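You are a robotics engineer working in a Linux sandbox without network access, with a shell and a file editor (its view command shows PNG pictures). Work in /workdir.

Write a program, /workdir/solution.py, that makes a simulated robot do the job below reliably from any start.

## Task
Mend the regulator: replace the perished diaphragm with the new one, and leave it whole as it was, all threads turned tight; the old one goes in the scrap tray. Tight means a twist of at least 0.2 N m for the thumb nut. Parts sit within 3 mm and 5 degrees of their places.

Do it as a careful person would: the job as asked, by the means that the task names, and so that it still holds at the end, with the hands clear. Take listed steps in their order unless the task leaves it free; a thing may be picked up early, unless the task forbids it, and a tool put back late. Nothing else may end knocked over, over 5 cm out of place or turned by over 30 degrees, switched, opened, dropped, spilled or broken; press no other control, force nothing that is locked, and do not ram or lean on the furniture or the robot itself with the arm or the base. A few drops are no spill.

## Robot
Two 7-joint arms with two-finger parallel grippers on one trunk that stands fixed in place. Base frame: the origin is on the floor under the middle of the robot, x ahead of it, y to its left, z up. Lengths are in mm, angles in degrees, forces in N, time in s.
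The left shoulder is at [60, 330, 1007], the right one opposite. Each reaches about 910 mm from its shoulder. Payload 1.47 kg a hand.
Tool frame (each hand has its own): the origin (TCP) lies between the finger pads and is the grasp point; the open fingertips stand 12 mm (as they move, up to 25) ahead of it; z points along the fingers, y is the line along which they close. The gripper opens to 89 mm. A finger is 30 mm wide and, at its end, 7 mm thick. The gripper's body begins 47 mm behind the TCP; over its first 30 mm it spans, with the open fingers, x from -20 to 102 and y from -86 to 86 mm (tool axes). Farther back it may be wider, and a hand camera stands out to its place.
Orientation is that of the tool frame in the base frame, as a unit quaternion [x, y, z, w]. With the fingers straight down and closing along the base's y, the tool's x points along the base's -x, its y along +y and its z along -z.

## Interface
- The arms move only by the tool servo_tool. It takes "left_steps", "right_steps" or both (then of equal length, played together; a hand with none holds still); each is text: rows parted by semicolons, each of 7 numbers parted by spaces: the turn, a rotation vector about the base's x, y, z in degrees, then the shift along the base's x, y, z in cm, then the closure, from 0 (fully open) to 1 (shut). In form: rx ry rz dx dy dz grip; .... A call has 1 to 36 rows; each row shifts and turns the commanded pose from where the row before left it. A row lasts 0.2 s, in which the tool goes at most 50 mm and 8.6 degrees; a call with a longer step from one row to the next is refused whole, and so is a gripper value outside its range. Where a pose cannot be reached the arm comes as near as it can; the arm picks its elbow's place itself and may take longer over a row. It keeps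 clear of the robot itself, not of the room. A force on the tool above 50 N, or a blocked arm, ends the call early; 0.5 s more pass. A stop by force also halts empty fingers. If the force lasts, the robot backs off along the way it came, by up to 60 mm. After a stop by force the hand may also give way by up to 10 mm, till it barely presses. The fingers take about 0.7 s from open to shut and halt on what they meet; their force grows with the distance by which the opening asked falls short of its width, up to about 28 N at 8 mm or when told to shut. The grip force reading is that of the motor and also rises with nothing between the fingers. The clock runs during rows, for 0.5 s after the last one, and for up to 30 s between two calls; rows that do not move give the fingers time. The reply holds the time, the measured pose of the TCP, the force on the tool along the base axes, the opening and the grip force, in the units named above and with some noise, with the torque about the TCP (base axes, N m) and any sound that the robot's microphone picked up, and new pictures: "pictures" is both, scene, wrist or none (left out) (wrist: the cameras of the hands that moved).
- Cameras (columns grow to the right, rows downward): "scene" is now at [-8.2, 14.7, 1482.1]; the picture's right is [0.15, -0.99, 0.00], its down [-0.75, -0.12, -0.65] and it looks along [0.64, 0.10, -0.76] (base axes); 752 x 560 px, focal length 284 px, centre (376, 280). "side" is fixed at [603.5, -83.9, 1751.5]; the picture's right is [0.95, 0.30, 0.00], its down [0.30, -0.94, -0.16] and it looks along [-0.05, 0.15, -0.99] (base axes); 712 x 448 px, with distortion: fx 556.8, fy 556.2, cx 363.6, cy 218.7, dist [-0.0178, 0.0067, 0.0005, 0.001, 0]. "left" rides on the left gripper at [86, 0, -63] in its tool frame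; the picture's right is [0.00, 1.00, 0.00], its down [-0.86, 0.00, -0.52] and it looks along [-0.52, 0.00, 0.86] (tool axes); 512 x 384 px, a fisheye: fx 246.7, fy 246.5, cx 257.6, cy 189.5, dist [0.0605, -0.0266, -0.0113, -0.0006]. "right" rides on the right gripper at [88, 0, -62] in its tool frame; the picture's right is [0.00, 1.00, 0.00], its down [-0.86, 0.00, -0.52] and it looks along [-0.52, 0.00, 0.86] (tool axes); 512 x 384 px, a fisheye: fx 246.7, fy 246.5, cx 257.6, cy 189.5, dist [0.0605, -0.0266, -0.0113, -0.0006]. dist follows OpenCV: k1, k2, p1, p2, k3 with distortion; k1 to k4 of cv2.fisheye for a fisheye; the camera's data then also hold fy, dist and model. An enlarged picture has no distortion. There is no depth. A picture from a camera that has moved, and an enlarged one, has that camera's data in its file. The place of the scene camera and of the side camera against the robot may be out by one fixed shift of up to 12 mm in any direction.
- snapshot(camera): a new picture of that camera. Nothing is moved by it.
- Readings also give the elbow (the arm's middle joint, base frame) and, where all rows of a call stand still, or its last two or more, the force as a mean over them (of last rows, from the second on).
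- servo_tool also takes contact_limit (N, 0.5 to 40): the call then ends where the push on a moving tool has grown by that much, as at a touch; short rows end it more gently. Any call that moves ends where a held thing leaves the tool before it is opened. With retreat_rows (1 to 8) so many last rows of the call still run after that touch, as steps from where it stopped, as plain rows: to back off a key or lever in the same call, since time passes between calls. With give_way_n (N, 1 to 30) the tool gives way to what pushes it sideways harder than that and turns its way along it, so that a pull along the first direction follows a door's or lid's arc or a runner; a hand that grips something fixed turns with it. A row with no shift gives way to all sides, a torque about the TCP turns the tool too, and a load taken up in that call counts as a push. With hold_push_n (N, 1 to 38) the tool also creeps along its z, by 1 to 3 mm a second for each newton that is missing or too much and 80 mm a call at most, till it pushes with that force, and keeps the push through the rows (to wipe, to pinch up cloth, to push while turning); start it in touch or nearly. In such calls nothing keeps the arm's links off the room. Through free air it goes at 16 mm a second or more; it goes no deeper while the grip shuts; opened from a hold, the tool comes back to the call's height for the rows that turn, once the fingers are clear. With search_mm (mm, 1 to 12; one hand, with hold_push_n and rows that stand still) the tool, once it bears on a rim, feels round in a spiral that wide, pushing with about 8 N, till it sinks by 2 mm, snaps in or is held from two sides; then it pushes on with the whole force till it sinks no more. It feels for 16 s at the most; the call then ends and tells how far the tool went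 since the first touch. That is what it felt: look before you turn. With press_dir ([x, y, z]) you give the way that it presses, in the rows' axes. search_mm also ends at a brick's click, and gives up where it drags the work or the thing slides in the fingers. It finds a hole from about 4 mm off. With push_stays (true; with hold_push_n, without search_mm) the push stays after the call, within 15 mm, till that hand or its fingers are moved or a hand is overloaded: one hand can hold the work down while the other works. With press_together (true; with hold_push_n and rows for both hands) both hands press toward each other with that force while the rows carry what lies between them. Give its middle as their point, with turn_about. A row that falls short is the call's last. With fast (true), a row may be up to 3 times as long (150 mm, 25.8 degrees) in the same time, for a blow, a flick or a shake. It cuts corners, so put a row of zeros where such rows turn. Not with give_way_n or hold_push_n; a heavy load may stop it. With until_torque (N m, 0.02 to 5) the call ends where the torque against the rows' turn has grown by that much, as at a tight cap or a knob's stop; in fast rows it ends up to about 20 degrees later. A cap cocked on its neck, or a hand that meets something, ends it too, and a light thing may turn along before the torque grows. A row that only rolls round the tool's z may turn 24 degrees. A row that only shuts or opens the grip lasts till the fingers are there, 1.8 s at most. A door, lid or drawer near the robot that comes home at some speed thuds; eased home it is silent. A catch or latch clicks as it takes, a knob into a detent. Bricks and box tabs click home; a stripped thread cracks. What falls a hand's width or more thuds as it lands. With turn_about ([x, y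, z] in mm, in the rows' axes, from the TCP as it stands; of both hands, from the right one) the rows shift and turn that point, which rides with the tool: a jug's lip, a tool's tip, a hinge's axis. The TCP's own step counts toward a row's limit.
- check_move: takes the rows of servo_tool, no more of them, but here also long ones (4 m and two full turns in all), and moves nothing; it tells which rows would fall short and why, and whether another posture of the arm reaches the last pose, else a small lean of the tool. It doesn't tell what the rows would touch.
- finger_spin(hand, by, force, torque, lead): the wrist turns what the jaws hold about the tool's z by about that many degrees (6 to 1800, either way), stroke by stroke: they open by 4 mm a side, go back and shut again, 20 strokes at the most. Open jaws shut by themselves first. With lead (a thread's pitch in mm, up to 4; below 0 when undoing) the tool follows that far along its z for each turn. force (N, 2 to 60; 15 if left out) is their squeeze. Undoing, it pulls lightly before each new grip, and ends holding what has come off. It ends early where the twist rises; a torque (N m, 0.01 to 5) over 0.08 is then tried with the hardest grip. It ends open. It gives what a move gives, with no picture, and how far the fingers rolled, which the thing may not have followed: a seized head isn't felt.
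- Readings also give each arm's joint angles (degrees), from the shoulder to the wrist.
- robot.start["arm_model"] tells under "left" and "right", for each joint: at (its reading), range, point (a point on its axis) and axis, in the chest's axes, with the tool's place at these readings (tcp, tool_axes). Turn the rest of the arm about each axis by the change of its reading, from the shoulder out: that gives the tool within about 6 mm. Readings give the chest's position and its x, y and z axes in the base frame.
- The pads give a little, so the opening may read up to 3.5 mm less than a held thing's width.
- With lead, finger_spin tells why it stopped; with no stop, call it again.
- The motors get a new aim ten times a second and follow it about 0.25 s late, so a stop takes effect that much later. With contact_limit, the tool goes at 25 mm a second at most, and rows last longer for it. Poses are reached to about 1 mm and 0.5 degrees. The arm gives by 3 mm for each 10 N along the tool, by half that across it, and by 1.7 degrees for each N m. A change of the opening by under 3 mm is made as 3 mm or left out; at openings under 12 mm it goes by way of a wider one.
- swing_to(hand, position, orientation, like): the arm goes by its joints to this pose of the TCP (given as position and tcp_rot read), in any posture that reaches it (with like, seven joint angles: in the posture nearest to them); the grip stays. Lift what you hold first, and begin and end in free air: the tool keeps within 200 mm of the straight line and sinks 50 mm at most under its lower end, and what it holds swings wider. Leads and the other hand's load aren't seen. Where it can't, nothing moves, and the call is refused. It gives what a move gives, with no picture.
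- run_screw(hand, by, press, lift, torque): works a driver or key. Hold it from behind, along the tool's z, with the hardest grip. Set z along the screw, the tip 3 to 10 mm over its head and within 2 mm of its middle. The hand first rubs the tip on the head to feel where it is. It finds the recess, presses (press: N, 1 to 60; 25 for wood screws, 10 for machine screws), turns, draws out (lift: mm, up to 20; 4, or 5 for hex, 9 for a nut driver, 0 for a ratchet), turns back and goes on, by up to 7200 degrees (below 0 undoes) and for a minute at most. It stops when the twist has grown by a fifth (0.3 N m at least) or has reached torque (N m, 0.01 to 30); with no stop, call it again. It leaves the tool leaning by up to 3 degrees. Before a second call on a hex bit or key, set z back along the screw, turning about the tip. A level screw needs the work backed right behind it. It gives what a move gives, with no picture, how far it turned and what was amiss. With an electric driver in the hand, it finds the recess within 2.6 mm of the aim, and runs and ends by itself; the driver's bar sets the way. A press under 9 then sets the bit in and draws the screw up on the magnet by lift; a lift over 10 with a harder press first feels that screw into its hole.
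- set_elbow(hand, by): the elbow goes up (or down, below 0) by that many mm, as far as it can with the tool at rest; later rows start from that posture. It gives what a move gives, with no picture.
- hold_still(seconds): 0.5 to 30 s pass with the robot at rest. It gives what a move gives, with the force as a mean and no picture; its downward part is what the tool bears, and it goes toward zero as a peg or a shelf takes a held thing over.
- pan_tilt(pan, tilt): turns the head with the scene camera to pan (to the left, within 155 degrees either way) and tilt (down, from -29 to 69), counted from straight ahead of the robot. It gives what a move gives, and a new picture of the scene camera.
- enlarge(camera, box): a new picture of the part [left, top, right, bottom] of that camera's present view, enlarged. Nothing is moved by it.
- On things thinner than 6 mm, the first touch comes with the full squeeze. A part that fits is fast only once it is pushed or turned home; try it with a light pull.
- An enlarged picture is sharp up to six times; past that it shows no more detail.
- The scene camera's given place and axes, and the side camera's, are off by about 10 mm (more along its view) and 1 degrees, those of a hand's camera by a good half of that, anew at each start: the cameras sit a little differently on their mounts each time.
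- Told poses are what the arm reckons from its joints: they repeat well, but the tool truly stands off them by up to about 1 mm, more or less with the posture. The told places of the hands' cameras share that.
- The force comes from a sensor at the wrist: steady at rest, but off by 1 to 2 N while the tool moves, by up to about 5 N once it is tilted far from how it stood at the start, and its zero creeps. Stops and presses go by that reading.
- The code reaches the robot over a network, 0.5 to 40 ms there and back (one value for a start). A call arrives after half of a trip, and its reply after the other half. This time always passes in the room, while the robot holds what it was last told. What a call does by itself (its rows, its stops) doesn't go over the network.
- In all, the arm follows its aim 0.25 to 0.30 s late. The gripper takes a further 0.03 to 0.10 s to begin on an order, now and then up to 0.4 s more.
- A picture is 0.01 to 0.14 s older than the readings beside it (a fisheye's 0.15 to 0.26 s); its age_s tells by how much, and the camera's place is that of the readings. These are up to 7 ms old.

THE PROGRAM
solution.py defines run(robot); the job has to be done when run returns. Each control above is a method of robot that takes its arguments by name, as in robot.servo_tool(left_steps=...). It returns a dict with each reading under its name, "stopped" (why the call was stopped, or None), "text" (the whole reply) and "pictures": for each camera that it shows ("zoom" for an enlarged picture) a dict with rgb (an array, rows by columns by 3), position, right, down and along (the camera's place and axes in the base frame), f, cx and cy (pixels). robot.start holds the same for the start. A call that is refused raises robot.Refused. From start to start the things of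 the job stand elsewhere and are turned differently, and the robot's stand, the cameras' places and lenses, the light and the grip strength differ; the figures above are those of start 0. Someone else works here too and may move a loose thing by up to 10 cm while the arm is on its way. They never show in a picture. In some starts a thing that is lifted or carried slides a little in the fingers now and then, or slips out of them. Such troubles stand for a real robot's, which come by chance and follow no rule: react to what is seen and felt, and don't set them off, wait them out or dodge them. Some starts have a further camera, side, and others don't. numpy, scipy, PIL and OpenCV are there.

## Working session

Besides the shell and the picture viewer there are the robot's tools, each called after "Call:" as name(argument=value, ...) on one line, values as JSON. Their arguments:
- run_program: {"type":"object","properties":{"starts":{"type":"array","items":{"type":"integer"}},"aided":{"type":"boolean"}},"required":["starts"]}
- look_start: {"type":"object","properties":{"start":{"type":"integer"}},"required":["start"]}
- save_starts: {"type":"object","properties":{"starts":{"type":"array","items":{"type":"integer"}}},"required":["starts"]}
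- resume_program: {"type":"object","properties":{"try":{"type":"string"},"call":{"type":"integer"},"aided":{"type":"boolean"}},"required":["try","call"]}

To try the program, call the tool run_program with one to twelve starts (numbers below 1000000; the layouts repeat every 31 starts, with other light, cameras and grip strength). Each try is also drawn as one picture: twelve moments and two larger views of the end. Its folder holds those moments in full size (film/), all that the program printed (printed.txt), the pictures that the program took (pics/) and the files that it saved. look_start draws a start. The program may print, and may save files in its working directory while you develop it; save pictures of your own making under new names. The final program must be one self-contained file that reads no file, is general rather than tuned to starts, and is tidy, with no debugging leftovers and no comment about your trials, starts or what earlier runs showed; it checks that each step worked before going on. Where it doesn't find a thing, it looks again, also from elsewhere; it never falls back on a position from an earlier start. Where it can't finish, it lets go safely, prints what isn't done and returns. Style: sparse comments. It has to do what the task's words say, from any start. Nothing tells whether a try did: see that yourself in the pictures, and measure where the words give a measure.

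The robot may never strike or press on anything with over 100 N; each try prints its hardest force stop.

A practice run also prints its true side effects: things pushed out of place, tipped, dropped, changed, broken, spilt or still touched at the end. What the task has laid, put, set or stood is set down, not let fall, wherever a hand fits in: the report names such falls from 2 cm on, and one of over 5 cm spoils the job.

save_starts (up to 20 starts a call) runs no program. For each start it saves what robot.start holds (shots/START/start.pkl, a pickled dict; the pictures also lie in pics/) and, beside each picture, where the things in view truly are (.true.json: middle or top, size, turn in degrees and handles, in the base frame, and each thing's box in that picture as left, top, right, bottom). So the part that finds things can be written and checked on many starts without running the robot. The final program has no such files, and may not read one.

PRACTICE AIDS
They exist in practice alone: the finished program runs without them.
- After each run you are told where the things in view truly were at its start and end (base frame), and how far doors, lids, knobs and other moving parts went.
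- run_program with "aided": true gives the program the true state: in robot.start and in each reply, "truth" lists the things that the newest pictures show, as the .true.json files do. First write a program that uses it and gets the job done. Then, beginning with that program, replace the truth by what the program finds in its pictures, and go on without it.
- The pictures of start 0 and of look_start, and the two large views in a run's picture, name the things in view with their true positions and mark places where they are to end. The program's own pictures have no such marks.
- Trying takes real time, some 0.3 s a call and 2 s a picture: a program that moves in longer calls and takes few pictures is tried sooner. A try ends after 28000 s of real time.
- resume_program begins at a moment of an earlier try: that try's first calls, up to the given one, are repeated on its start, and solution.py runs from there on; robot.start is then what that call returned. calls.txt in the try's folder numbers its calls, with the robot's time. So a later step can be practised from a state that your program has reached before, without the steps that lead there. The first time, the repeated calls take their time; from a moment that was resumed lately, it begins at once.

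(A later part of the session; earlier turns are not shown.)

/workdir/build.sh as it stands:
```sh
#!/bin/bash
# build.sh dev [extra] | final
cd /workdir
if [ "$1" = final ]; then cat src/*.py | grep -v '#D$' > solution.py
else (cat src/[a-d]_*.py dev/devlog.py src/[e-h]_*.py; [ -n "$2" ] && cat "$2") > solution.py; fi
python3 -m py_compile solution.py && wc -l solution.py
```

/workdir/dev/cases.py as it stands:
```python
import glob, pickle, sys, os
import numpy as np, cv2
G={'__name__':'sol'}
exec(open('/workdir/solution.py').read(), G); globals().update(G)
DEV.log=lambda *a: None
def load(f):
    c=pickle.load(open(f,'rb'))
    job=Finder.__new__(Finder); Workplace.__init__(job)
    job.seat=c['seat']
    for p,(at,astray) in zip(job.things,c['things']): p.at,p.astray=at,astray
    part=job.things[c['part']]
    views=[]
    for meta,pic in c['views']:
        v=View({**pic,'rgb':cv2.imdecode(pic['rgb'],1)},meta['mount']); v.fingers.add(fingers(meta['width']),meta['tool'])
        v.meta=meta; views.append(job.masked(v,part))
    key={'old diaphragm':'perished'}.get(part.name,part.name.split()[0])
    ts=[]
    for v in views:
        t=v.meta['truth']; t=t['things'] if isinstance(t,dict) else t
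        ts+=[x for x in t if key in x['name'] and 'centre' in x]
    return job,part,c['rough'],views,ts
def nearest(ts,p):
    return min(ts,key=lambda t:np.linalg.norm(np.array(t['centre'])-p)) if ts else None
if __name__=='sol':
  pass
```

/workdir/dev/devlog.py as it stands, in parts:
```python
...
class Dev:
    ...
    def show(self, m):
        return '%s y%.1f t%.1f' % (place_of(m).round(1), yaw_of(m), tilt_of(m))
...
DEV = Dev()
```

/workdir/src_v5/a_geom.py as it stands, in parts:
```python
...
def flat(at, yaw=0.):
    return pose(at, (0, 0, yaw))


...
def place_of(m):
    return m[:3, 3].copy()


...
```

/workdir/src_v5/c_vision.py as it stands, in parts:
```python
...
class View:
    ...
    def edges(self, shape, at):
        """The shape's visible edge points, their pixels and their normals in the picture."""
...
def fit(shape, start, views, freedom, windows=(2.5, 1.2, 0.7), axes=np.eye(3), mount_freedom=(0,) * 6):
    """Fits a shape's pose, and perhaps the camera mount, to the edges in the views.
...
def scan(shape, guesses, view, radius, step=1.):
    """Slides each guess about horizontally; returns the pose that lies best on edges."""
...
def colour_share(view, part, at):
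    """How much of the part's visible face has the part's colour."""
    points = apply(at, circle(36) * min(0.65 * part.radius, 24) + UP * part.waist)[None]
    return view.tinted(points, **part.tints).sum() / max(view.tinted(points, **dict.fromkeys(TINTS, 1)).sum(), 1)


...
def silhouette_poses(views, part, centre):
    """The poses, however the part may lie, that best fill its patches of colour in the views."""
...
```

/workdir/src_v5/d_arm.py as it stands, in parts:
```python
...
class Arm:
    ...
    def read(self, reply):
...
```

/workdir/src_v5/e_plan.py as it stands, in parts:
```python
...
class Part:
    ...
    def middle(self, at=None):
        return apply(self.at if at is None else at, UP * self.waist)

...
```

```bash
cd /workdir; for s in 12 42; do W=170 dev/lg 031_start$s | grep -B3 -A2 TROUBLE; echo; done; head -3 runs/031_start64/trace.txt; ./build.sh dev
```

```text
  366 #168   examine thumb nut [548.9  34.6 739.9] y-89.8 t2.4 0.89 | err [-0.   0.2 -0.1] ty -68.0 tilt 0
  366 #168 pick thumb nut left [549.   34.1 767.6] y90 lean -0 roll 0 26 True 0
  381 #174   see thumb nut [546.   43.1 739.7] y89.8 t0.0 0.0 0.0 | err [  4.  -44.9  -0.3] ty -67.0 tilt 0
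  381 #174 TROUBLE the thumb nut is no longer where it was
  395 #183   examine thumb nut [541.5  88.5 739.7] y30.1 t0.5 0.9 | err [-0.5  0.6 -0.3] ty -67.0 tilt 0
  395 #183 pick thumb nut left [541.4  88.6 767.6] y90 lean -0 roll 0 26 True 0

  315 #140   examine thumb nut [546.8 -57.1 739.5] y119.7 t0.9 0.88 | err [-1.1 -0.  -0.5] ty -4.0 tilt 0
  315 #140 pick thumb nut left [547.  -57.  767.6] y75 lean -0 roll 0 26 True 1
  324 #142   see thumb nut [549.  -62.  739.7] y89.6 t0.0 0.0 0.0 | err [10.  63.  -0.3] ty -3.0 tilt 0
  324 #142 TROUBLE the thumb nut is no longer where it was
  344 #154   examine thumb nut [ 539.2 -125.7  739.5] y-0.1 t1.2 0.86 | err [ 0.2 -0.9 -0.5] ty -3.0 tilt 0
  344 #154 pick thumb nut left [ 539.2 -126.   767.6] y90 lean -0 roll 0 26 True 0

1 swing_to 1.8 52.0 311.3 1304.1 142.0 -453.0 1265.0 2.3 -10.8 22.1 111.5 4.0 78.8 -156.9 103.1 -29.1 -85.4 103.6 -29.5 80.4 -156.1
2 swing_to 3.9 -66.9 282.0 1272.0 142.0 -453.9 1264.9 -16.1 -37.0 12.1 126.7 7.4 89.7 -156.6 103.0 -29.1 -85.3 103.6 -29.5 80.4 -156.1
3 swing_to 7.9 -66.9 282.0 1272.0 120.9 -342.9 1298.1 -16.1 -36.9 12.0 126.7 7.4 89.7 -156.6 -63.0 3.6 66.3 105.2 -3.6 73.2 -175.5
1551 solution.py
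```

Call:
run_program(starts=[64,62,66,67,68,69,70,71,72,73], aided=true)

```text
start 64: the program ran to its end; ended at 843 s after 363 calls; force stops 0; side effects: none; picture: runs/032_start64/film.png
truly, at the start (base frame, mm): new diaphragm middle [744.0, -109.0, 751.0], turned -40.0 degrees; regulator cover middle [655.0, -120.0, 814.0], turned -90.0 degrees; thumb nut middle [655.0, -76.0, 816.0], turned -90.0 degrees; thumb nut middle [655.0, -164.0, 816.0], turned -90.0 degrees; scrap top [655.0, 150.0, 744.0], turned -90.0 degrees; scrap tray middle [655.0, 150.0, 754.0], turned -90.0 degrees; milk bar leaflet middle [896.0, -335.0, 873.0], turned 90.0 degrees
truly, at the end (base frame, mm): new diaphragm middle [656.0, -120.0, 806.0], turned -114.0 degrees; regulator cover middle [656.0, -121.0, 814.0], turned -90.0 degrees; thumb nut middle [655.0, -76.0, 816.0], turned -77.0 degrees; thumb nut middle [655.0, -164.0, 816.0], turned -77.0 degrees; perished diaphragm middle [657.0, 149.0, 755.0], turned -89.0 degrees; scrap top [655.0, 150.0, 744.0], turned -90.0 degrees
While fitting the new diaphragm: the new diaphragm has shifted between the fingers.

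start 62: the program ran to its end; ended at 870 s after 362 calls; force stops 0; side effects: none; picture: runs/032_start62/film.png
truly, at the start (base frame, mm): new diaphragm middle [608.0, -197.0, 751.0], turned -146.0 degrees; regulator cover middle [655.0, -20.0, 814.0], turned -90.0 degrees; thumb nut middle [655.0, 24.0, 816.0], turned -90.0 degrees; thumb nut middle [655.0, -64.0, 816.0], turned -90.0 degrees; scrap top [655.0, 250.0, 744.0], turned -90.0 degrees; scrap tray middle [655.0, 250.0, 754.0], turned -90.0 degrees
truly, at the end (base frame, mm): new diaphragm middle [655.0, -19.0, 806.0], turned -139.0 degrees; regulator cover middle [655.0, -21.0, 814.0], turned -91.0 degrees; thumb nut middle [655.0, 24.0, 816.0], turned -77.0 degrees; thumb nut middle [655.0, -64.0, 816.0], turned -77.0 degrees; perished diaphragm middle [655.0, 249.0, 755.0], turned -90.0 degrees; scrap top [655.0, 250.0, 744.0], turned -90.0 degrees
While taking off the cover: the cover slipped out of the fingers.
While fitting the new diaphragm: the new diaphragm slipped out of the fingers.

start 66: the program ran to its end; ended at 784 s after 328 calls; force stops 0; side effects: none; picture: runs/032_start66/film.png
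truly, at the start (base frame, mm): new diaphragm middle [608.0, -302.0, 751.0], turned -122.0 degrees; regulator cover middle [655.0, -20.0, 814.0], turned -90.0 degrees; thumb nut middle [655.0, 24.0, 816.0], turned -90.0 degrees; thumb nut middle [655.0, -64.0, 816.0], turned -90.0 degrees; scrap top [655.0, 250.0, 744.0], turned -90.0 degrees; scrap tray middle [655.0, 250.0, 754.0], turned -90.0 degrees
truly, at the end (base frame, mm): new diaphragm middle [655.0, -20.0, 806.0], turned -122.0 degrees; regulator cover middle [655.0, -21.0, 814.0], turned -90.0 degrees; thumb nut middle [655.0, 24.0, 816.0], turned -88.0 degrees; thumb nut middle [655.0, -64.0, 816.0], turned -149.0 degrees; perished diaphragm middle [656.0, 250.0, 755.0], turned -87.0 degrees; scrap top [655.0, 250.0, 744.0], turned -90.0 degrees

start 67: the program ran to its end; ended at 788 s after 337 calls; force stops 0; side effects: none; picture: runs/032_start67/film.png
truly, at the start (base frame, mm): new diaphragm middle [593.0, -282.0, 751.0], turned -88.0 degrees; regulator cover middle [655.0, -70.0, 814.0], turned -90.0 degrees; thumb nut middle [655.0, -26.0, 816.0], turned -90.0 degrees; thumb nut middle [655.0, -114.0, 816.0], turned -90.0 degrees; scrap top [655.0, 200.0, 744.0], turned -90.0 degrees; scrap tray middle [655.0, 200.0, 754.0], turned -90.0 degrees
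truly, at the end (base frame, mm): new diaphragm middle [656.0, -70.0, 806.0], turned -88.0 degrees; regulator cover middle [656.0, -70.0, 814.0], turned -90.0 degrees; thumb nut middle [655.0, -26.0, 816.0], turned -76.0 degrees; thumb nut middle [655.0, -114.0, 816.0], turned -92.0 degrees; perished diaphragm middle [655.0, 198.0, 755.0], turned 30.0 degrees; scrap top [655.0, 200.0, 744.0], turned -90.0 degrees
While fitting the second nut: the thumb nut is no longer where it was.

start 68: the program ran to its end; ended at 524 s after 216 calls; force stops 0; side effects: none; picture: runs/032_start68/film.png
truly, at the start (base frame, mm): new diaphragm middle [532.0, 21.0, 751.0], turned -68.0 degrees; regulator cover middle [655.0, 30.0, 814.0], turned -90.0 degrees; thumb nut middle [655.0, 74.0, 816.0], turned -90.0 degrees; thumb nut middle [655.0, -14.0, 816.0], turned -90.0 degrees; scrap top [655.0, 300.0, 744.0], turned -90.0 degrees; scrap tray middle [655.0, 300.0, 754.0], turned -90.0 degrees
truly, at the end (base frame, mm): new diaphragm middle [532.0, 21.0, 751.0], turned -68.0 degrees; regulator cover middle [546.0, -259.0, 754.0], turned -90.0 degrees; thumb nut middle [550.0, 105.0, 748.0], turned -52.0 degrees; thumb nut middle [555.0, -109.0, 748.0], turned -53.0 degrees; perished diaphragm middle [655.0, 30.0, 806.0], turned -90.0 degrees; scrap top [655.0, 300.0, 744.0], turned -90.0 degrees
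While taking off the cover: the cover slipped out of the fingers.
While taking off the cover: there is no free place for the cover.
While taking off the cover: there is no free place for the cover.
While taking off the cover: there is no free place for the cover.
While taking off the cover: there is no free place for the cover.
While taking off the cover: there is no free place for the cover.
While taking off the cover: there is no free place for the cover.
While taking off the cover: there is no free place for the cover.
While taking off the cover: there is no free place for the cover.
Not done: taking off the cover, scrapping the old diaphragm, fitting the new diaphragm, fitting the cover, fitting the first nut, fitting the second nut, checking that the second nut is tight, checking that the first nut is tight.

start 69: the program ran to its end; ended at 856 s after 352 calls; force stops 0; side effects: none; picture: runs/032_start69/film.png
truly, at the start (base frame, mm): new diaphragm middle [683.0, -165.0, 751.0], turned -160.0 degrees; regulator cover middle [655.0, -20.0, 814.0], turned -90.0 degrees; thumb nut middle [655.0, 24.0, 816.0], turned -90.0 degrees; thumb nut middle [655.0, -64.0, 816.0], turned -90.0 degrees; scrap top [655.0, 250.0, 744.0], turned -90.0 degrees; scrap tray middle [655.0, 250.0, 754.0], turned -90.0 degrees
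truly, at the end (base frame, mm): new diaphragm middle [656.0, -20.0, 806.0], turned -160.0 degrees; regulator cover middle [655.0, -21.0, 814.0], turned -90.0 degrees; thumb nut middle [655.0, 24.0, 816.0], turned -88.0 degrees; thumb nut middle [655.0, -64.0, 816.0], turned -78.0 degrees; perished diaphragm middle [656.0, 250.0, 755.0], turned -90.0 degrees; scrap top [655.0, 250.0, 744.0], turned -90.0 degrees
While fitting the first nut: the thumb nut is no longer where it was.

start 70: the program ran to its end; ended at 775 s after 335 calls; force stops 0; side effects: none; picture: runs/032_start70/film.png
truly, at the start (base frame, mm): new diaphragm middle [658.0, -162.0, 751.0], turned 103.0 degrees; regulator cover middle [655.0, -20.0, 814.0], turned -90.0 degrees; thumb nut middle [655.0, 24.0, 816.0], turned -90.0 degrees; thumb nut middle [655.0, -64.0, 816.0], turned -90.0 degrees; scrap top [655.0, 250.0, 744.0], turned -90.0 degrees; scrap tray middle [655.0, 250.0, 754.0], turned -90.0 degrees
truly, at the end (base frame, mm): new diaphragm middle [655.0, -20.0, 806.0], turned 103.0 degrees; regulator cover middle [655.0, -21.0, 814.0], turned -90.0 degrees; thumb nut middle [655.0, 24.0, 816.0], turned -77.0 degrees; thumb nut middle [655.0, -64.0, 816.0], turned -77.0 degrees; perished diaphragm middle [656.0, 249.0, 755.0], turned -89.0 degrees; scrap top [655.0, 250.0, 744.0], turned -90.0 degrees

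start 71: the program ran to its end; ended at 912 s after 386 calls; force stops 0; side effects: none; picture: runs/032_start71/film.png
truly, at the start (base frame, mm): new diaphragm middle [641.0, -302.0, 751.0], turned 60.0 degrees; regulator cover middle [655.0, -120.0, 814.0], turned -90.0 degrees; thumb nut middle [655.0, -76.0, 816.0], turned -90.0 degrees; thumb nut middle [655.0, -164.0, 816.0], turned -90.0 degrees; scrap top [655.0, 150.0, 744.0], turned -90.0 degrees; scrap tray middle [655.0, 150.0, 754.0], turned -90.0 degrees
truly, at the end (base frame, mm): new diaphragm middle [656.0, -120.0, 806.0], turned 60.0 degrees; regulator cover middle [656.0, -120.0, 814.0], turned -90.0 degrees; thumb nut middle [655.0, -76.0, 816.0], turned -170.0 degrees; thumb nut middle [655.0, -164.0, 816.0], turned -78.0 degrees; perished diaphragm middle [655.0, 149.0, 755.0], turned -89.0 degrees; scrap top [655.0, 150.0, 744.0], turned -90.0 degrees
NOTE t=497 heard: thud | stopped in row 8 (right hand): the held thing left the tool; the commanded pose is now
While fitting the first nut: the thumb nut slipped out of the fingers.

start 72: the program ran to its end; ended at 802 s after 346 calls; force stops 0; side effects: none; picture: runs/032_start72/film.png
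truly, at the start (base frame, mm): new diaphragm middle [748.0, -90.0, 751.0], turned 157.0 degrees; regulator cover middle [655.0, -20.0, 814.0], turned -90.0 degrees; thumb nut middle [655.0, 24.0, 816.0], turned -90.0 degrees; thumb nut middle [655.0, -64.0, 816.0], turned -90.0 degrees; scrap top [655.0, 250.0, 744.0], turned -90.0 degrees; scrap tray middle [655.0, 250.0, 754.0], turned -90.0 degrees
truly, at the end (base frame, mm): new diaphragm middle [656.0, -20.0, 806.0], turned 81.0 degrees; regulator cover middle [656.0, -20.0, 814.0], turned -90.0 degrees; thumb nut middle [655.0, 24.0, 816.0], turned -76.0 degrees; thumb nut middle [655.0, -64.0, 816.0], turned -77.0 degrees; perished diaphragm middle [655.0, 250.0, 755.0], turned -91.0 degrees; scrap top [655.0, 250.0, 744.0], turned -90.0 degrees

start 73: the program ran to its end; ended at 806 s after 348 calls; force stops 0; side effects: none; picture: runs/032_start73/film.png
truly, at the start (base frame, mm): new diaphragm middle [646.0, -216.0, 751.0], turned 128.0 degrees; regulator cover middle [655.0, -20.0, 814.0], turned -90.0 degrees; thumb nut middle [655.0, 24.0, 816.0], turned -90.0 degrees; thumb nut middle [655.0, -64.0, 816.0], turned -90.0 degrees; scrap top [655.0, 250.0, 744.0], turned -90.0 degrees
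truly, at the end (base frame, mm): new diaphragm middle [655.0, -21.0, 806.0], turned 131.0 degrees; regulator cover middle [655.0, -20.0, 814.0], turned -90.0 degrees; thumb nut middle [655.0, 24.0, 816.0], turned -75.0 degrees; thumb nut middle [655.0, -64.0, 816.0], turned -75.0 degrees; perished diaphragm middle [655.0, 250.0, 755.0], turned -90.0 degrees; scrap top [655.0, 250.0, 744.0], turned -90.0 degrees
While fitting the new diaphragm: the new diaphragm is no longer where it was.
```

```bash
cd /workdir; W=190 dev/lg 032_start68 | tail -50; ls runs/032_start68 runs/032_start68/pics | tail -80; cat dev/fs.py
```

```text
   23 #15   regulator left [656.7  23.7 800.4] y89.7 t0.0 0.7
   26 #17   regulator left [660.5  28.1 800.3] y89.9 t0.0 0.72
   37 #20 calibrated left [654.3  29.7 799.2] y89.7 t0.0 0.69 5 [-2.5  4.8  4.1] | err [-0.7 -0.3 -0.8] ty -90.0 tilt 0
   47 #26   regulator right [651.8  28.6 793.3] y90.2 t0.0 0.63
   50 #28   regulator right [653.3  27.3 793.2] y90.2 t0.0 0.63
   54 #30   regulator right [651.8  28.7 792.8] y90.2 t0.0 0.71
   57 #32   regulator right [652.   30.7 793. ] y90.2 t0.0 0.7
   61 #34   regulator right [654.2  31.9 793.3] y90.1 t0.0 0.68
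   61 #34 calibrated right [654.1  29.4 799.2] y89.5 t0.0 0.66 5 [ 2.6  2.8 -5.5] | err [-0.9 -0.6 -0.8] ty -90.0 tilt 0
   61 #34 == finding the tray and the new diaphragm
   80 #44   examine scrap tray [645.9 298.6 738.7] y-0.3 t0.0 0.35 | err [-9.1 -1.4 -1.3] ty -90.0 tilt 0
   90 #50   examine scrap tray [654.9 297.7 738.3] y-0.2 t0.0 0.56 | err [-0.1 -2.3 -1.7] ty -90.0 tilt 0
  107 #60   examine new diaphragm [531.4  21.4 739.4] y-102.9 t0.1 0.86 | err [-0.6  0.4 -0.6] ty -68.0 tilt 0
  107 #60 == taking off the first nut
  113 #62 pick thumb nut left [654.6  73.7 835.1] y90 lean -0 roll 0 26 True 0
  116 #64   see thumb nut [654.8  74.2 806.9] y89.7 t0.0 0.99 1.0 | err [-0.2  0.2 -1.1] ty -90.0 tilt 0
  119 #67   in hand thumb nut [ 0.01  0.51 28.51] tilt [-0.1 -0.1] yaw 0.0 w38.4 1.0 [-0.1  0.2  1. ] | err [-0.4  0.  -1.8] ty -90.0 tilt 0
  120 #68   gripped 24.8
  221 #94 free after 25 [654.5  73.8 848.9] y134.5 t0.3 w24.8 f[0.0, 0.7, -0.3] tq[-0.1, -0.01, 0.01]
  230 #98 set down thumb nut [549.9 104.9 767.3] y90.2 t0.1 w24.8 f[0.0, 0.3, 0.2] tq[-0.06, -0.05, 0.01] True 0.2
  233 #101   see thumb nut [550.1 105.2 738.9] y89.7 t0.0 1.0 1.0 | err [ 0.1  0.2 -1.1] ty -52.0 tilt 0
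  233 #101 == taking off the second nut
  243 #107 pick thumb nut right [654.1 -14.3 835.1] y-90 lean -0 roll 0 26 True 0
  247 #109   see thumb nut [653.4 -14.9 806.8] y89.7 t0.0 1.0 1.0 | err [-1.6 -0.9 -1.2] ty -90.0 tilt 0
  250 #112   in hand thumb nut [-0.13  0.47 27.46] tilt [-0.2  0.3] yaw -0.0 w38.0 0.99 [-0.2  0.1 -0. ] | err [-1.5 -0.7 -0.8] ty -90.0 tilt 0
  251 #113   gripped 24.8
  354 #139 free after 25 [654.8 -14.3 849.4] y-45.5 t0.3 w24.8 f[0.1, 0.2, -0.6] tq[-0.02, 0.01, -0.01]
  363 #143 set down thumb nut [ 554.8 -110.1  772.8] y-90.2 t0.2 w24.8 f[0.3, 0.1, 0.3] tq[0.02, -0.03, 0.0] True 5.7
  365 #146   see thumb nut [ 553.7 -110.   739.1] y89.7 t0.0 1.0 1.0 | err [-1.3 -1.  -0.9] ty -53.0 tilt 0
  365 #146 == taking off the cover
  376 #152 pick cover left [654.3  29.7 834.6] y90 lean -0 roll 0 34 True 0
  379 #154   see cover [654.8  29.9 799. ] y89.6 t0.0 0.83 1.0 | err [-0.2 -0.1 -1. ] ty -90.0 tilt 0
  384 #157   gripped 34.5
  385 #158     reply: stopped in row 6 (left hand): the held thing left the tool; the commanded pose is now the measured one
  385 #158 TROUBLE the cover slipped out of the fingers
  396 #165   examine cover [655.4  29.7 807.2] y-90.6 t179.5 0.75 | err [ -0.7  -0.2 -20.8] ty -90.0 tilt 0
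  418 #171 pick cover right [655.2  20.8 810.7] y89 lean -50 roll 0 64 False 203
  427 #174   see cover [655.3  29.7 806.5] y-90.6 t180.0 0.64 0.64 | err [ -0.7  -0.3 -21.5] ty -90.0 tilt 0
  432 #177   gripped 63.9
  446 #181 set down cover [ 544.9 -235.7  806.3] y-90.2 t55.1 w63.9 f[0.2, -1.3, 0.1] tq[0.16, -0.03, 0.0] True 4.3
  461 #190   examine cover [ 544.2 -258.9  767. ] y-90.6 t179.8 0.84 | err [-1.9  0.1 -1. ] ty -90.0 tilt 180
  474 #192 TROUBLE there is no free place for the cover
  481 #195 TROUBLE there is no free place for the cover
  487 #198 TROUBLE there is no free place for the cover
  493 #201 TROUBLE there is no free place for the cover
  500 #204 TROUBLE there is no free place for the cover
  506 #207 TROUBLE there is no free place for the cover
  514 #210 TROUBLE there is no free place for the cover
  520 #213 TROUBLE there is no free place for the cover
  524 #216 end; max left elbow y 330.1
035_zoom.json
035_zoom.png
037_zoom.json
037_zoom.png
040_zoom.json
040_zoom.png
042_zoom.json
042_zoom.png
048_scene.json
048_scene.png
049_zoom.json
049_zoom.png
053_zoom.json
053_zoom.png
055_zoom.json
055_zoom.png
058_left.json
058_left.png
060_zoom.json
060_zoom.png
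063_zoom.json
063_zoom.png
068_scene.json
068_scene.png
069_zoom.json
069_zoom.png
073_zoom.json
073_zoom.png
075_zoom.json
075_zoom.png
078_left.json
078_left.png
080_zoom.json
080_zoom.png
084_zoom.json
084_zoom.png
128_zoom.json
128_zoom.png
135_right.json
135_right.png
137_zoom.json
137_zoom.png
141_zoom.json
141_zoom.png
181_zoom.json
181_zoom.png
188_left.json
188_left.png
190_zoom.json
190_zoom.png
200_zoom.json
200_zoom.png
202_zoom.json
202_zoom.png
209_right.json
209_right.png
212_zoom.json
212_zoom.png
225_right.json
225_right.png
227_zoom.json
227_zoom.png
229_zoom.json
229_zoom.png
232_right.json
232_right.png
235_right.json
235_right.png
238_right.json
238_right.png
241_right.json
241_right.png
245_right.json
245_right.png
248_right.json
248_right.png
251_right.json
251_right.png
254_right.json
254_right.png
import glob, pickle, sys, os, json, re
import numpy as np, cv2
G={'__name__':__name__}
exec(open('/workdir/solution.py').read(), G); globals().update(G)
DEV.log=lambda *a: None
class R:
    start=None; Refused=Exception
def job_at(run,n):
    return DEV.restore(R(), pickle.load(open('%s/state_%03d.pkl'%(run,n),'rb')))
def view_at(run,n):
    metas=pickle.load(open(run+'/pics.pkl','rb')); m=metas[n]
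    for f in glob.glob(run+'/pics/*.json'):
        if 'true' in f: continue
        j=json.load(open(f))
        if np.allclose(j['position'],m['key'][0],atol=.06) and abs(j['f']-m['key'][1])<.1 and abs(j['cx']-m['key'][2])<.1:
            v=View({**j,'rgb':cv2.imread(f[:-5]+'.png')[...,::-1].copy()},m['mount']); v.fingers.add(fingers(m['width']),m['tool']); v.meta=m; v.file=f[:-5]+'.png'
            return v
```

View /workdir/runs/032_start68/film.png

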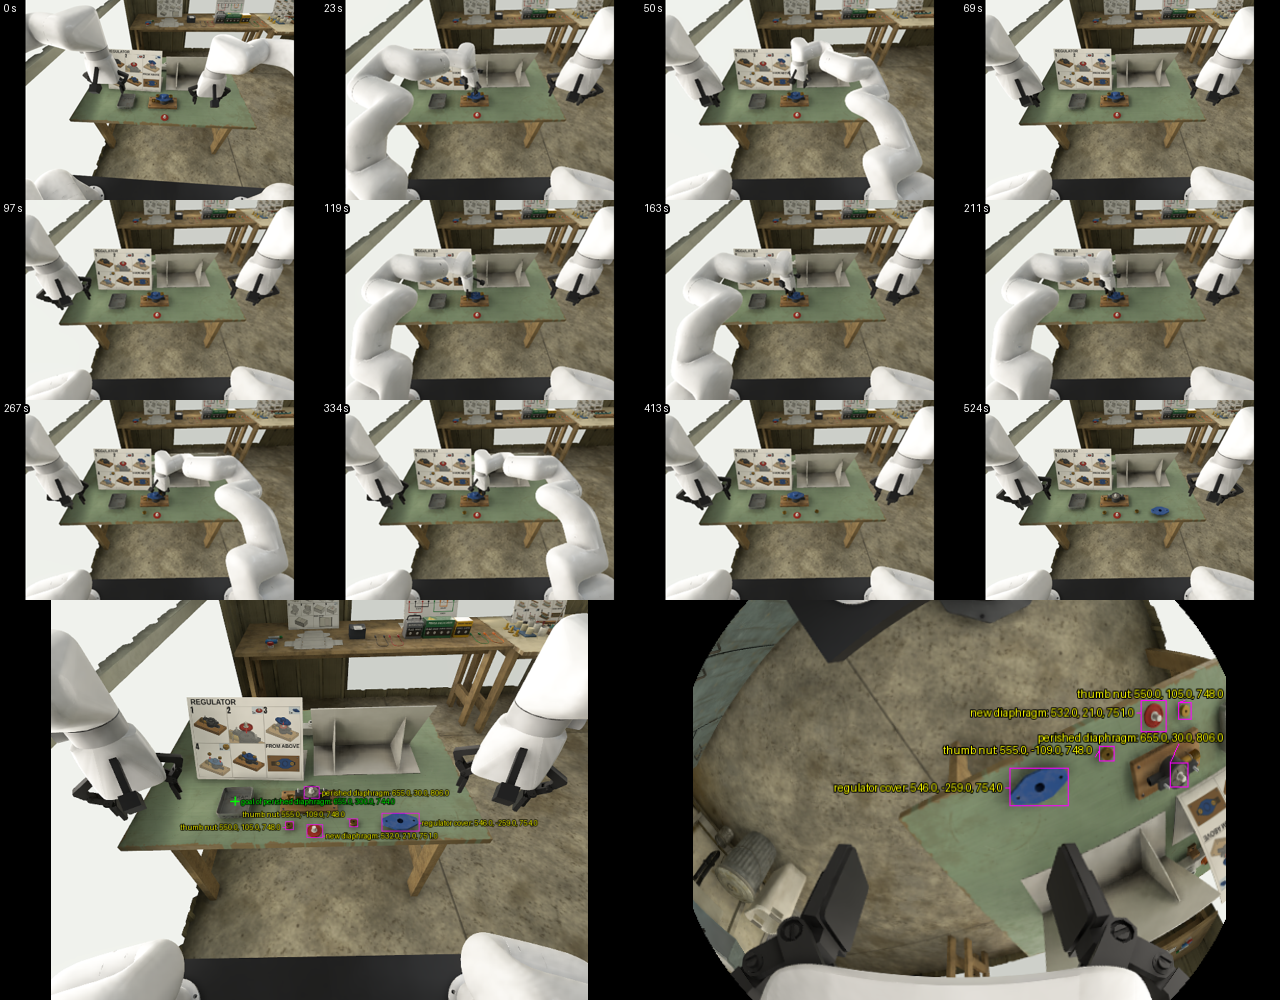

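```bash
cd /workdir; grep -n "hypoth" runs/032_start68/log.txt | tail -3; cat dev/c6.py; echo ------; cat dev/c7.py; echo -----; cat dev/devlog.py; ls runs/032_start68/*.pkl; ls runs/*/case_*.pkl | wc -l
```

```text
20:  107 #60    hypotheses [(0, 0.86), (0, 0.85), (0, 0.85), (0, 0.84)]
96:  396 #165    hypotheses [(160, 0.31), (168, 0.3), (161, 0.29), (170, 0.28)]
103:  461 #190    hypotheses [(180, 0.84), (180, 0.84), (180, 0.83), (178, 0.68)]
exec(open('/workdir/dev/cases.py').read())
sys.path.insert(0,'dev'); from mont import mont
def draw(v,part,at,size=60,dots=True):
    im=v.rgb[...,::-1].copy(); k=3
    c=v.pixels(part.middle(at)); h=int(size/2*v.pixels_per_mm(part.middle(at)))
    im=cv2.resize(im,None,fx=k,fy=k,interpolation=cv2.INTER_CUBIC)
    _,px,_=v.edges(part.all_round,at)
    if dots:
        for p in px: cv2.circle(im,tuple(((p+.5)*k).astype(int)),2,(0,0,255),-1)
    x,y=(c*k).astype(int); h*=k
    return im[max(y-h,0):y+h,max(x-h,0):x+h]
ims=[]
for n in sys.argv[1:]:
    job,part,rough,views,ts=load(glob.glob('runs/'+n.replace(':','/case_')+'.pkl')[0])
    t=nearest(ts,part.middle(rough)); print(t['centre'],t['tilt'])
    if t['tilt']>170: g=pose(np.array(t['centre'])+UP*part.height/2,(180,0,0))
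    else: g=best_pose(views,part,rough)[0]
    at,s=fit(part.all_round,g,views,(4,4,4,10,10,0),(4,2.5,1.2,.7),g[:3,:3],(1.5,0,0,0,0,0))
    print(DEV.show(g),DEV.show(at),s)
    ims+=[draw(v,part,at,part.radius*3,d) for v in views for d in (0,1)]
mont(ims,cols=4,size=380)
------
exec(open('/workdir/dev/cases.py').read())
import time
for f in sorted(sum([glob.glob('runs/%s*/case_*'%a) for a in sys.argv[2:]],[])):
    job,part,rough,views,ts=load(f)
    if not any(k in part.name for k in sys.argv[1].split(',')): continue
    t0=time.time(); at,s=best_pose(views,part,rough)
    t=nearest(ts,part.middle(at)); c=apply(at,UP*part.height/2)
    ok=t and np.linalg.norm(c-t['centre'])<4 and abs(tilt_of(at)-t['tilt'])<12
    print(f[5:-4],part.name,'%.2f t%.0f'%(s,tilt_of(at)),t and (t['tilt'],(c-t['centre']).round(1).tolist()),'OK' if ok else '----','%.1fs'%(time.time()-t0),flush=True)
-----

import pickle, sys
np.set_printoptions(suppress=True, linewidth=200)
class Proxy:
    def __init__(self, robot):
        self._r = robot; self.start = robot.start; self.Refused = robot.Refused
    def __getattr__(self, name):
        f = getattr(self._r, name)
        def call(**k):
            DEV.n += 1
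            if DEV.hook: DEV.hook(name, k)
            r = f(**k); DEV.reply(r); DEV.trace(name, r); return r
        return call
class Dev:
    hook = None; t = 0; elbow = 0; truth = []; seen = set(); n = 0; pics = {}; r = {}
    def wrap(self, robot):
        return Proxy(robot)
    def reply(self, r):
        if r.get('truth'): self.truth = r['truth']
        if 'left_elbow' not in r: return
        self.t = r['time']; self.elbow = max(self.elbow, r['left_elbow'][1]); self.r = r
        keys = ('time', 'left_', 'right_', 'chest', 'head', 'right joints', 'left joints', 'hardest', 'stops so far')
        x = ' | '.join(l for l in r['text'].split('\n') if not l.startswith(keys))
        if x and self.t > 0 and not r.get('pictures'): self.log('    reply:', x[:260])
        for k in ('leant', 'thud', 'crack'):
            if k in x and k not in self.seen: self.seen.add(k); print('NOTE t=%.0f' % self.t, x[:100])
    def trace(self, name, r):
        if 'left_elbow' in r:
            with open('trace.txt', 'a') as f: print(self.n, name, r['time'], *r['left_elbow'], *r['right_elbow'], *r['left_joint angles'], *r['right_joint angles'], file=f)
    def picture(self, arm, view):
        view.meta = dict(n=self.n, mount=arm.mount, tool=arm.at, width=arm.width, side=arm.side, truth=self.truth, key=(tuple(view.picture['position']), view.picture['f'], view.picture['cx']))
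        self.pics[self.n] = view.meta
        pickle.dump(self.pics, open('pics.pkl', 'wb'))
    def case(self, job, part, rough, views):
        pickle.dump(dict(part=job.things.index(part), rough=rough, seat=job.seat, things=[(p.at, p.astray) for p in job.things],
                         views=[(v.meta, {**v.picture, 'rgb': cv2.imencode('.png', v.rgb)[1]}) for v in views]), open('case_%03d.pkl' % self.n, 'wb'))
    def tool(self, m):
        return '%s y%.0f lean %.0f roll %.0f' % (place_of(m).round(1), hand_yaw(m), math.degrees(math.asin(m[2, 0])), math.degrees(math.asin(m[2, 1])))
    def true(self, part, at):
        key = {'old diaphragm': 'perished'}.get(part.name, part.name.split()[0])
        ts = self.truth['things'] if isinstance(self.truth, dict) else self.truth
        c = apply(at, UP * part.height / 2)
        ts = [t for t in ts if key in t['name'] and 'centre' in t]
        if not ts: return ''
        t = min(ts, key=lambda t: np.linalg.norm(t['centre'] - c))
        return '| err %s true yaw %s tilt %s' % ((c - t['centre']).round(1), t['yaw'], t['tilt'])
    def log(self, *a):
        with open('log.txt', 'a') as f: print('%5.0f #%d' % (self.t, self.n), *a, file=f)
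    def show(self, m):
        return '%s y%.1f t%.1f' % (place_of(m).round(1), yaw_of(m), tilt_of(m))
    def hand(self, arm):
        r = self.r
        return '%s y%.1f t%.1f w%.1f f%s tq%s' % (place_of(arm.at).round(1), hand_yaw(arm.at), 180 - tilt_of(arm.at), arm.width, r.get(arm.side + '_force'), r.get(arm.side + '_wrist_torque'))
    def rel(self, arm, at):
        g = inverse(arm.at) @ at
        return '%s tilt %s yaw %.1f w%.1f' % (place_of(g).round(2), np.degrees(g[:2, 2]).round(1), wrap(yaw_of(at) - hand_yaw(arm.at), 180), arm.width)
    def trouble(self, job):
        self.log('TROUBLE', sys.exc_info()[1]); self.save(job)
    def save(self, job):
        ps = {k: {a: b for a, b in vars(p).items() if a in ('at', 'astray', 'undisturbed', 'tried')} for k, p in enumerate(job.things)}
        for k, p in enumerate(job.things):
            ps[k]['homes'] = {a.side: h for a, h in p.homes.items()}; ps[k]['axes'] = {a.side: h for a, h in p.axes.items()}
        arms = [{**{k: v for k, v in vars(a).items() if k not in ('robot', 'held', 'lens')}, 'lens': {**a.lens, 'rgb': a.lens['rgb'].shape},
                 'held': job.things.index(a.held) if a.held else None} for a in job.arms]
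        pickle.dump(dict(parts=ps, arms=arms, seat=job.seat, active=job.arms.index(job.active) if job.active else None, n=self.n, t=self.t), open('state_%03d.pkl' % self.n, 'wb'))
    def restore(self, robot, s):
        robot = Proxy(robot); self.n = s['n']
        real = Arm.__init__; Arm.__init__ = lambda *a: None
        job = Job(robot); Arm.__init__ = real
        for a, d in zip(job.arms, s['arms']):
            vars(a).update(d); a.robot = robot; a.lens = {**d['lens'], 'rgb': np.zeros(d['lens']['rgb'], np.uint8)}
            a.held = None if d['held'] is None else job.things[d['held']]
        for k, p in enumerate(job.things):
            d = s['parts'][k]
            vars(p).update({a: d[a] for a in ('at', 'astray', 'undisturbed', 'tried')})
            p.homes.update({a: d['homes'][a.side] for a in job.arms if a.side in d['homes']})
            p.axes.update({a: d['axes'][a.side] for a in job.arms if a.side in d['axes']})
        job.seat = s['seat']; job.active = None if s['active'] is None else job.arms[s['active']]
        return job
    def end(self):
        self.log('end; max left elbow y', self.elbow)
DEV = Dev()
runs/032_start68/case_044.pkl
runs/032_start68/case_050.pkl
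runs/032_start68/case_060.pkl
runs/032_start68/case_165.pkl
runs/032_start68/case_190.pkl
runs/032_start68/pics.pkl
runs/032_start68/state_000.pkl
runs/032_start68/state_034.pkl
runs/032_start68/state_060.pkl
runs/032_start68/state_101.pkl
runs/032_start68/state_146.pkl
runs/032_start68/state_158.pkl
runs/032_start68/state_192.pkl
runs/032_start68/state_195.pkl
runs/032_start68/state_198.pkl
runs/032_start68/state_201.pkl
runs/032_start68/state_204.pkl
runs/032_start68/state_207.pkl
runs/032_start68/state_210.pkl
runs/032_start68/state_213.pkl
701
```

```bash
cd /workdir; python3 - <<'E'
import cv2, numpy as np
ims=[cv2.imread('runs/032_start68/pics/%s_zoom.png'%n) for n in ('200','202','227','229')]
ims=[cv2.resize(i,(600,600)) for i in ims]
cv2.imwrite('v.png', np.vstack([np.hstack(ims[:2]),np.hstack(ims[2:])]))
E
```

```text
(no output)
```

View /workdir/v.png

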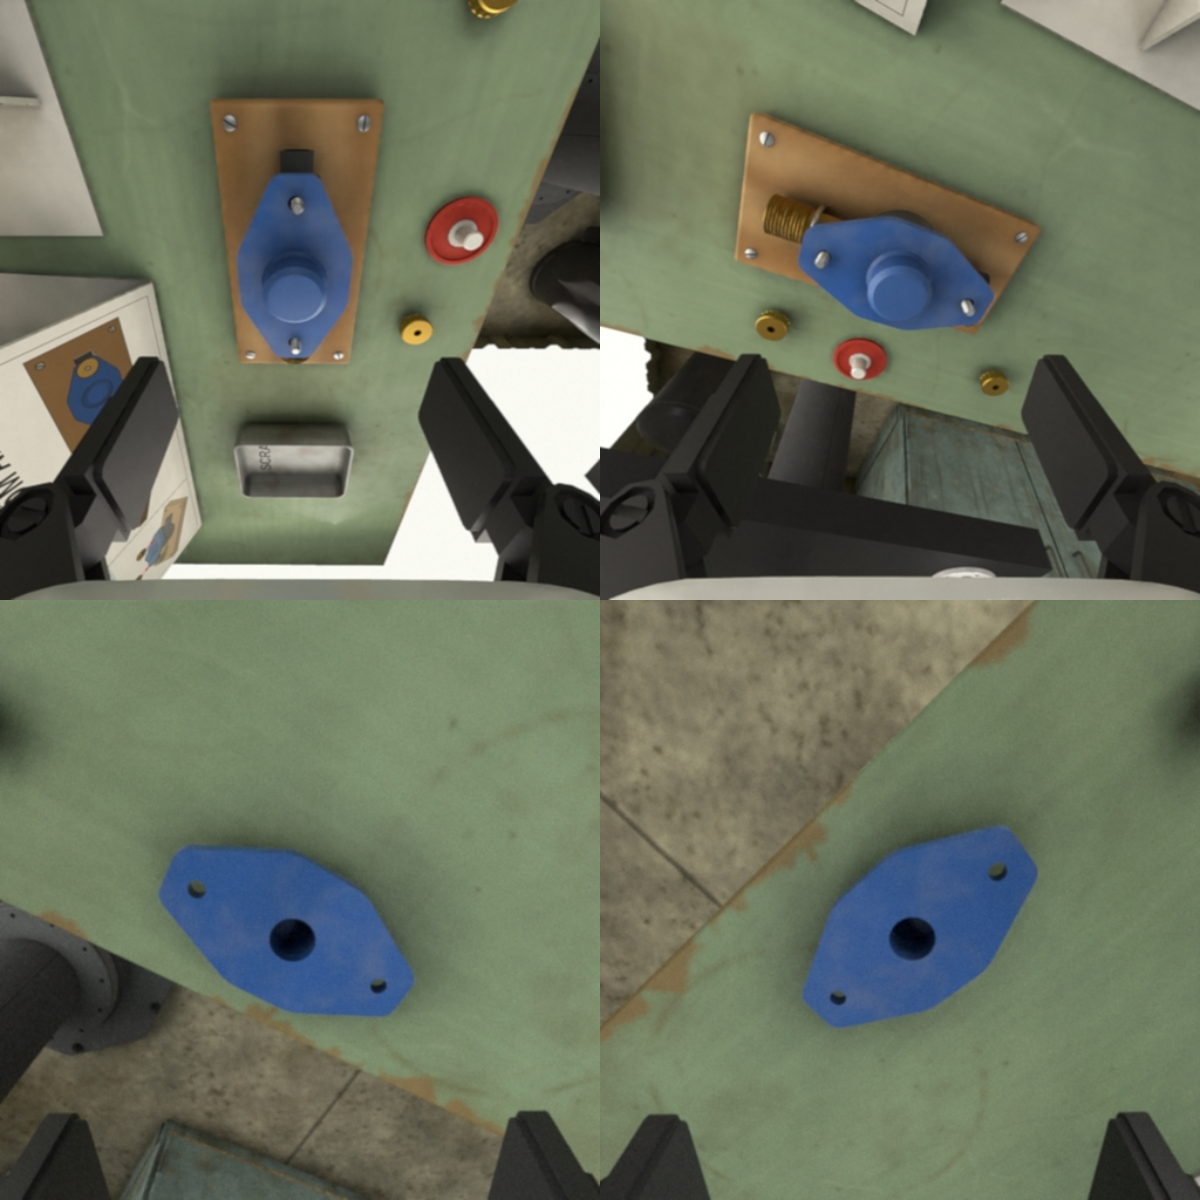

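```bash
cd /workdir; cat dev/cases.py; cat > /tmp/d1.py <<'E'
exec(open('/workdir/dev/cases.py').read())
job,part,rough,views,ts=load('runs/032_start68/case_165.pkl')
print('rough',DEV.show(rough), 'seat', DEV.show(job.seat))
g=scan(part.shape,[flat(place_of(rough),yaw) for yaw in range(0,180,5)],views[0],36,1+part.radius/60)
print('scan',DEV.show(g))
gs=[g]+silhouette_poses(views,part,part.middle(rough))+[job.seat]
mount=views[0].mount
for g in gs:
    for v in views: v.mount=mount
    at,s=fit(part.all_round,g,views,(4,4,4,10,10,6),(4,2.5,1.2,.7),g[:3,:3],(1.5,0,0,0,0,0))
    print(DEV.show(g),'->',DEV.show(at),round(s,2),[round(colour_share(v,part,at),2) for v in views], sum(len(v.edges(part.all_round,at)[0]) for v in views))
E
python3 /tmp/d1.py
```

```text
import glob, pickle, sys, os
import numpy as np, cv2
G={'__name__':'sol'}
exec(open('/workdir/solution.py').read(), G); globals().update(G)
DEV.log=lambda *a: None
def load(f):
    c=pickle.load(open(f,'rb'))
    job=Finder.__new__(Finder); Workplace.__init__(job)
    job.seat=c['seat']
    for p,(at,astray) in zip(job.things,c['things']): p.at,p.astray=at,astray
    part=job.things[c['part']]
    views=[]
    for meta,pic in c['views']:
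        v=View({**pic,'rgb':cv2.imdecode(pic['rgb'],1)},meta['mount']); v.fingers.add(fingers(meta['width']),meta['tool'])
        v.meta=meta; views.append(job.masked(v,part))
    key={'old diaphragm':'perished'}.get(part.name,part.name.split()[0])
    ts=[]
    for v in views:
        t=v.meta['truth']; t=t['things'] if isinstance(t,dict) else t
        ts+=[x for x in t if key in x['name'] and 'centre' in x]
    return job,part,c['rough'],views,ts
def nearest(ts,p):
    return min(ts,key=lambda t:np.linalg.norm(np.array(t['centre'])-p)) if ts else None
if __name__=='sol':
  pass
rough [654.7  29.8 818.8] y89.6 t0.5 seat [654.3  29.7 799.2] y89.7 t0.0
scan [655.8  26.9 818.8] y90.0 t0.0
[655.8  26.9 818.8] y90.0 t0.0 -> [655.7  28.3 817.3] y89.6 t5.4 0.19 [np.float32(1.0), np.float32(0.72)] 647
[656.2  28.2 809.2] y88.4 t15.0 -> [655.8  29.5 806.4] y89.3 t13.4 0.27 [np.float32(1.0), np.float32(1.0)] 635
[656.3  26.8 810.2] y84.8 t30.0 -> [655.8  27.6 810.1] y83.7 t25.4 0.19 [np.float32(1.0), np.float32(0.93)] 600
[659.6  28.8 812.7] y79.6 t15.0 -> [658.8  28.7 811.7] y81.3 t11.1 0.2 [np.float32(0.95), np.float32(1.0)] 638
[656.7  27.9 809.2] y-93.4 t15.0 -> [656.4  29.5 802.9] y-92.4 t6.8 0.31 [np.float32(1.0), np.float32(1.0)] 640
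[658.1  25.9 811.8] y81.8 t45.0 -> [657.7  26.2 812.2] y82.9 t44.2 0.21 [np.float32(1.0), np.float32(1.0)] 633
[657.8  28.3 806.8] y76.2 t30.0 -> [658.7  28.2 808. ] y73.2 t26.4 0.15 [np.float32(1.0), np.float32(1.0)] 587
[654.7  27.7 808.4] y89.0 t45.0 -> [656.   28.8 811.4] y87.7 t39.4 0.15 [np.float32(0.99), np.float32(1.0)] 597
[658.7  30.2 825.1] y84.2 t165.0 -> [657.6  28.  820.6] y85.0 t167.9 0.3 [np.float32(1.0), np.float32(1.0)] 439
[664.8  25.5 826. ] y-96.3 t135.0 -> [663.5  26.5 821.5] y-97.3 t137.4 0.24 [np.float32(1.0), np.float32(0.93)] 439
[658.7  27.7 810.2] y-93.4 t30.0 -> [658.3  30.1 808.3] y-90.6 t22.9 0.17 [np.float32(1.0), np.float32(1.0)] 615
[658.4  29.3 825.1] y-90.4 t165.0 -> [657.3  30.5 817. ] y-91.6 t169.6 0.28 [np.float32(1.0), np.float32(1.0)] 445
[665.6  24.3 831. ] y-104.3 t150.0 -> [662.6  25.3 827.5] y-102.7 t150.8 0.22 [np.float32(1.0), np.float32(0.83)] 418
[661.8  24.3 828.6] y-101.9 t165.0 -> [661.4  26.4 827.8] y-99.6 t160.3 0.31 [np.float32(1.0), np.float32(0.98)] 409
[656.   26.8 810.5] y87.0 t60.0 -> [656.9  28.6 809.2] y87.4 t55.9 0.11 [np.float32(1.0), np.float32(1.0)] 634
[662.1  29.3 827.6] y-97.9 t150.0 -> [660.6  29.  822.9] y-96.4 t147.0 0.17 [np.float32(1.0), np.float32(0.85)] 391
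[657.8  28.7 810.2] y90.0 t30.0 -> [657.5  29.3 812.4] y91.6 t27.2 0.17 [np.float32(1.0), np.float32(0.91)] 601
[658.1  26.2 811.8] y70.7 t45.0 -> [658.1  25.3 810.9] y73.2 t41.2 0.13 [np.float32(1.0), np.float32(1.0)] 617
[665.5  21.1 826. ] y-110.5 t135.0 -> [664.4  21.6 824.5] y-109.2 t134.2 0.21 [np.float32(1.0), np.float32(0.98)] 445
[665.6  23.  820.5] y-99.6 t120.0 -> [665.2  22.5 817.9] y-99.9 t127.4 0.2 [np.float32(1.0), np.float32(1.0)] 439
[657.6  24.8 813.9] y71.8 t60.0 -> [658.1  25.4 814.7] y71.3 t58.0 0.15 [np.float32(1.0), np.float32(0.97)] 589
[656.9  29.3 827.6] y86.6 t150.0 -> [656.9  30.8 824.1] y87.7 t160.5 0.29 [np.float32(1.0), np.float32(1.0)] 439
[656.9  24.3 824.1] y70.0 t150.0 -> [656.   23.3 821.2] y73.9 t153.7 0.2 [np.float32(1.0), np.float32(1.0)] 441
[661.3  25.5 811.8] y-96.3 t45.0 -> [661.   26.  811.1] y-97.7 t45.4 0.11 [np.float32(1.0), np.float32(1.0)] 606
[666.4  31.5 823.9] y-90.7 t120.0 -> [666.7  32.1 820.5] y-91.5 t122.4 0.17 [np.float32(1.0), np.float32(1.0)] 497
[655.4  25.8 809.4] y79.8 t75.0 -> [656.8  28.4 809. ] y80.0 t70.9 0.12 [np.float32(1.0), np.float32(1.0)] 607
[658.6  25.5 808.4] y-110.3 t45.0 -> [658.8  25.1 808.4] y-110.7 t44.2 0.13 [np.float32(0.99), np.float32(1.0)] 577
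[658.1  27.4 811.8] y95.7 t45.0 -> [657.6  30.1 811.5] y97.3 t46.6 0.16 [np.float32(0.97), np.float32(1.0)] 583
[658.6  28.  811.8] y-85.1 t45.0 -> [657.4  31.4 806.9] y-84.2 t43.1 0.13 [np.float32(1.0), np.float32(1.0)] 565
[650.7  23.3 826. ] y94.3 t135.0 -> [649.8  25.2 824.2] y97.0 t138.6 0.22 [np.float32(1.0), np.float32(1.0)] 509
[660.6  16.3 822.5] y-112.0 t135.0 -> [661.   15.4 823.4] y-109.5 t135.6 0.18 [np.float32(1.0), np.float32(1.0)] 413
[654.3  29.7 799.2] y89.7 t0.0 -> [655.3  29.8 799.2] y89.4 t0.2 0.69 [np.float32(0.99), np.float32(1.0)] 665
```

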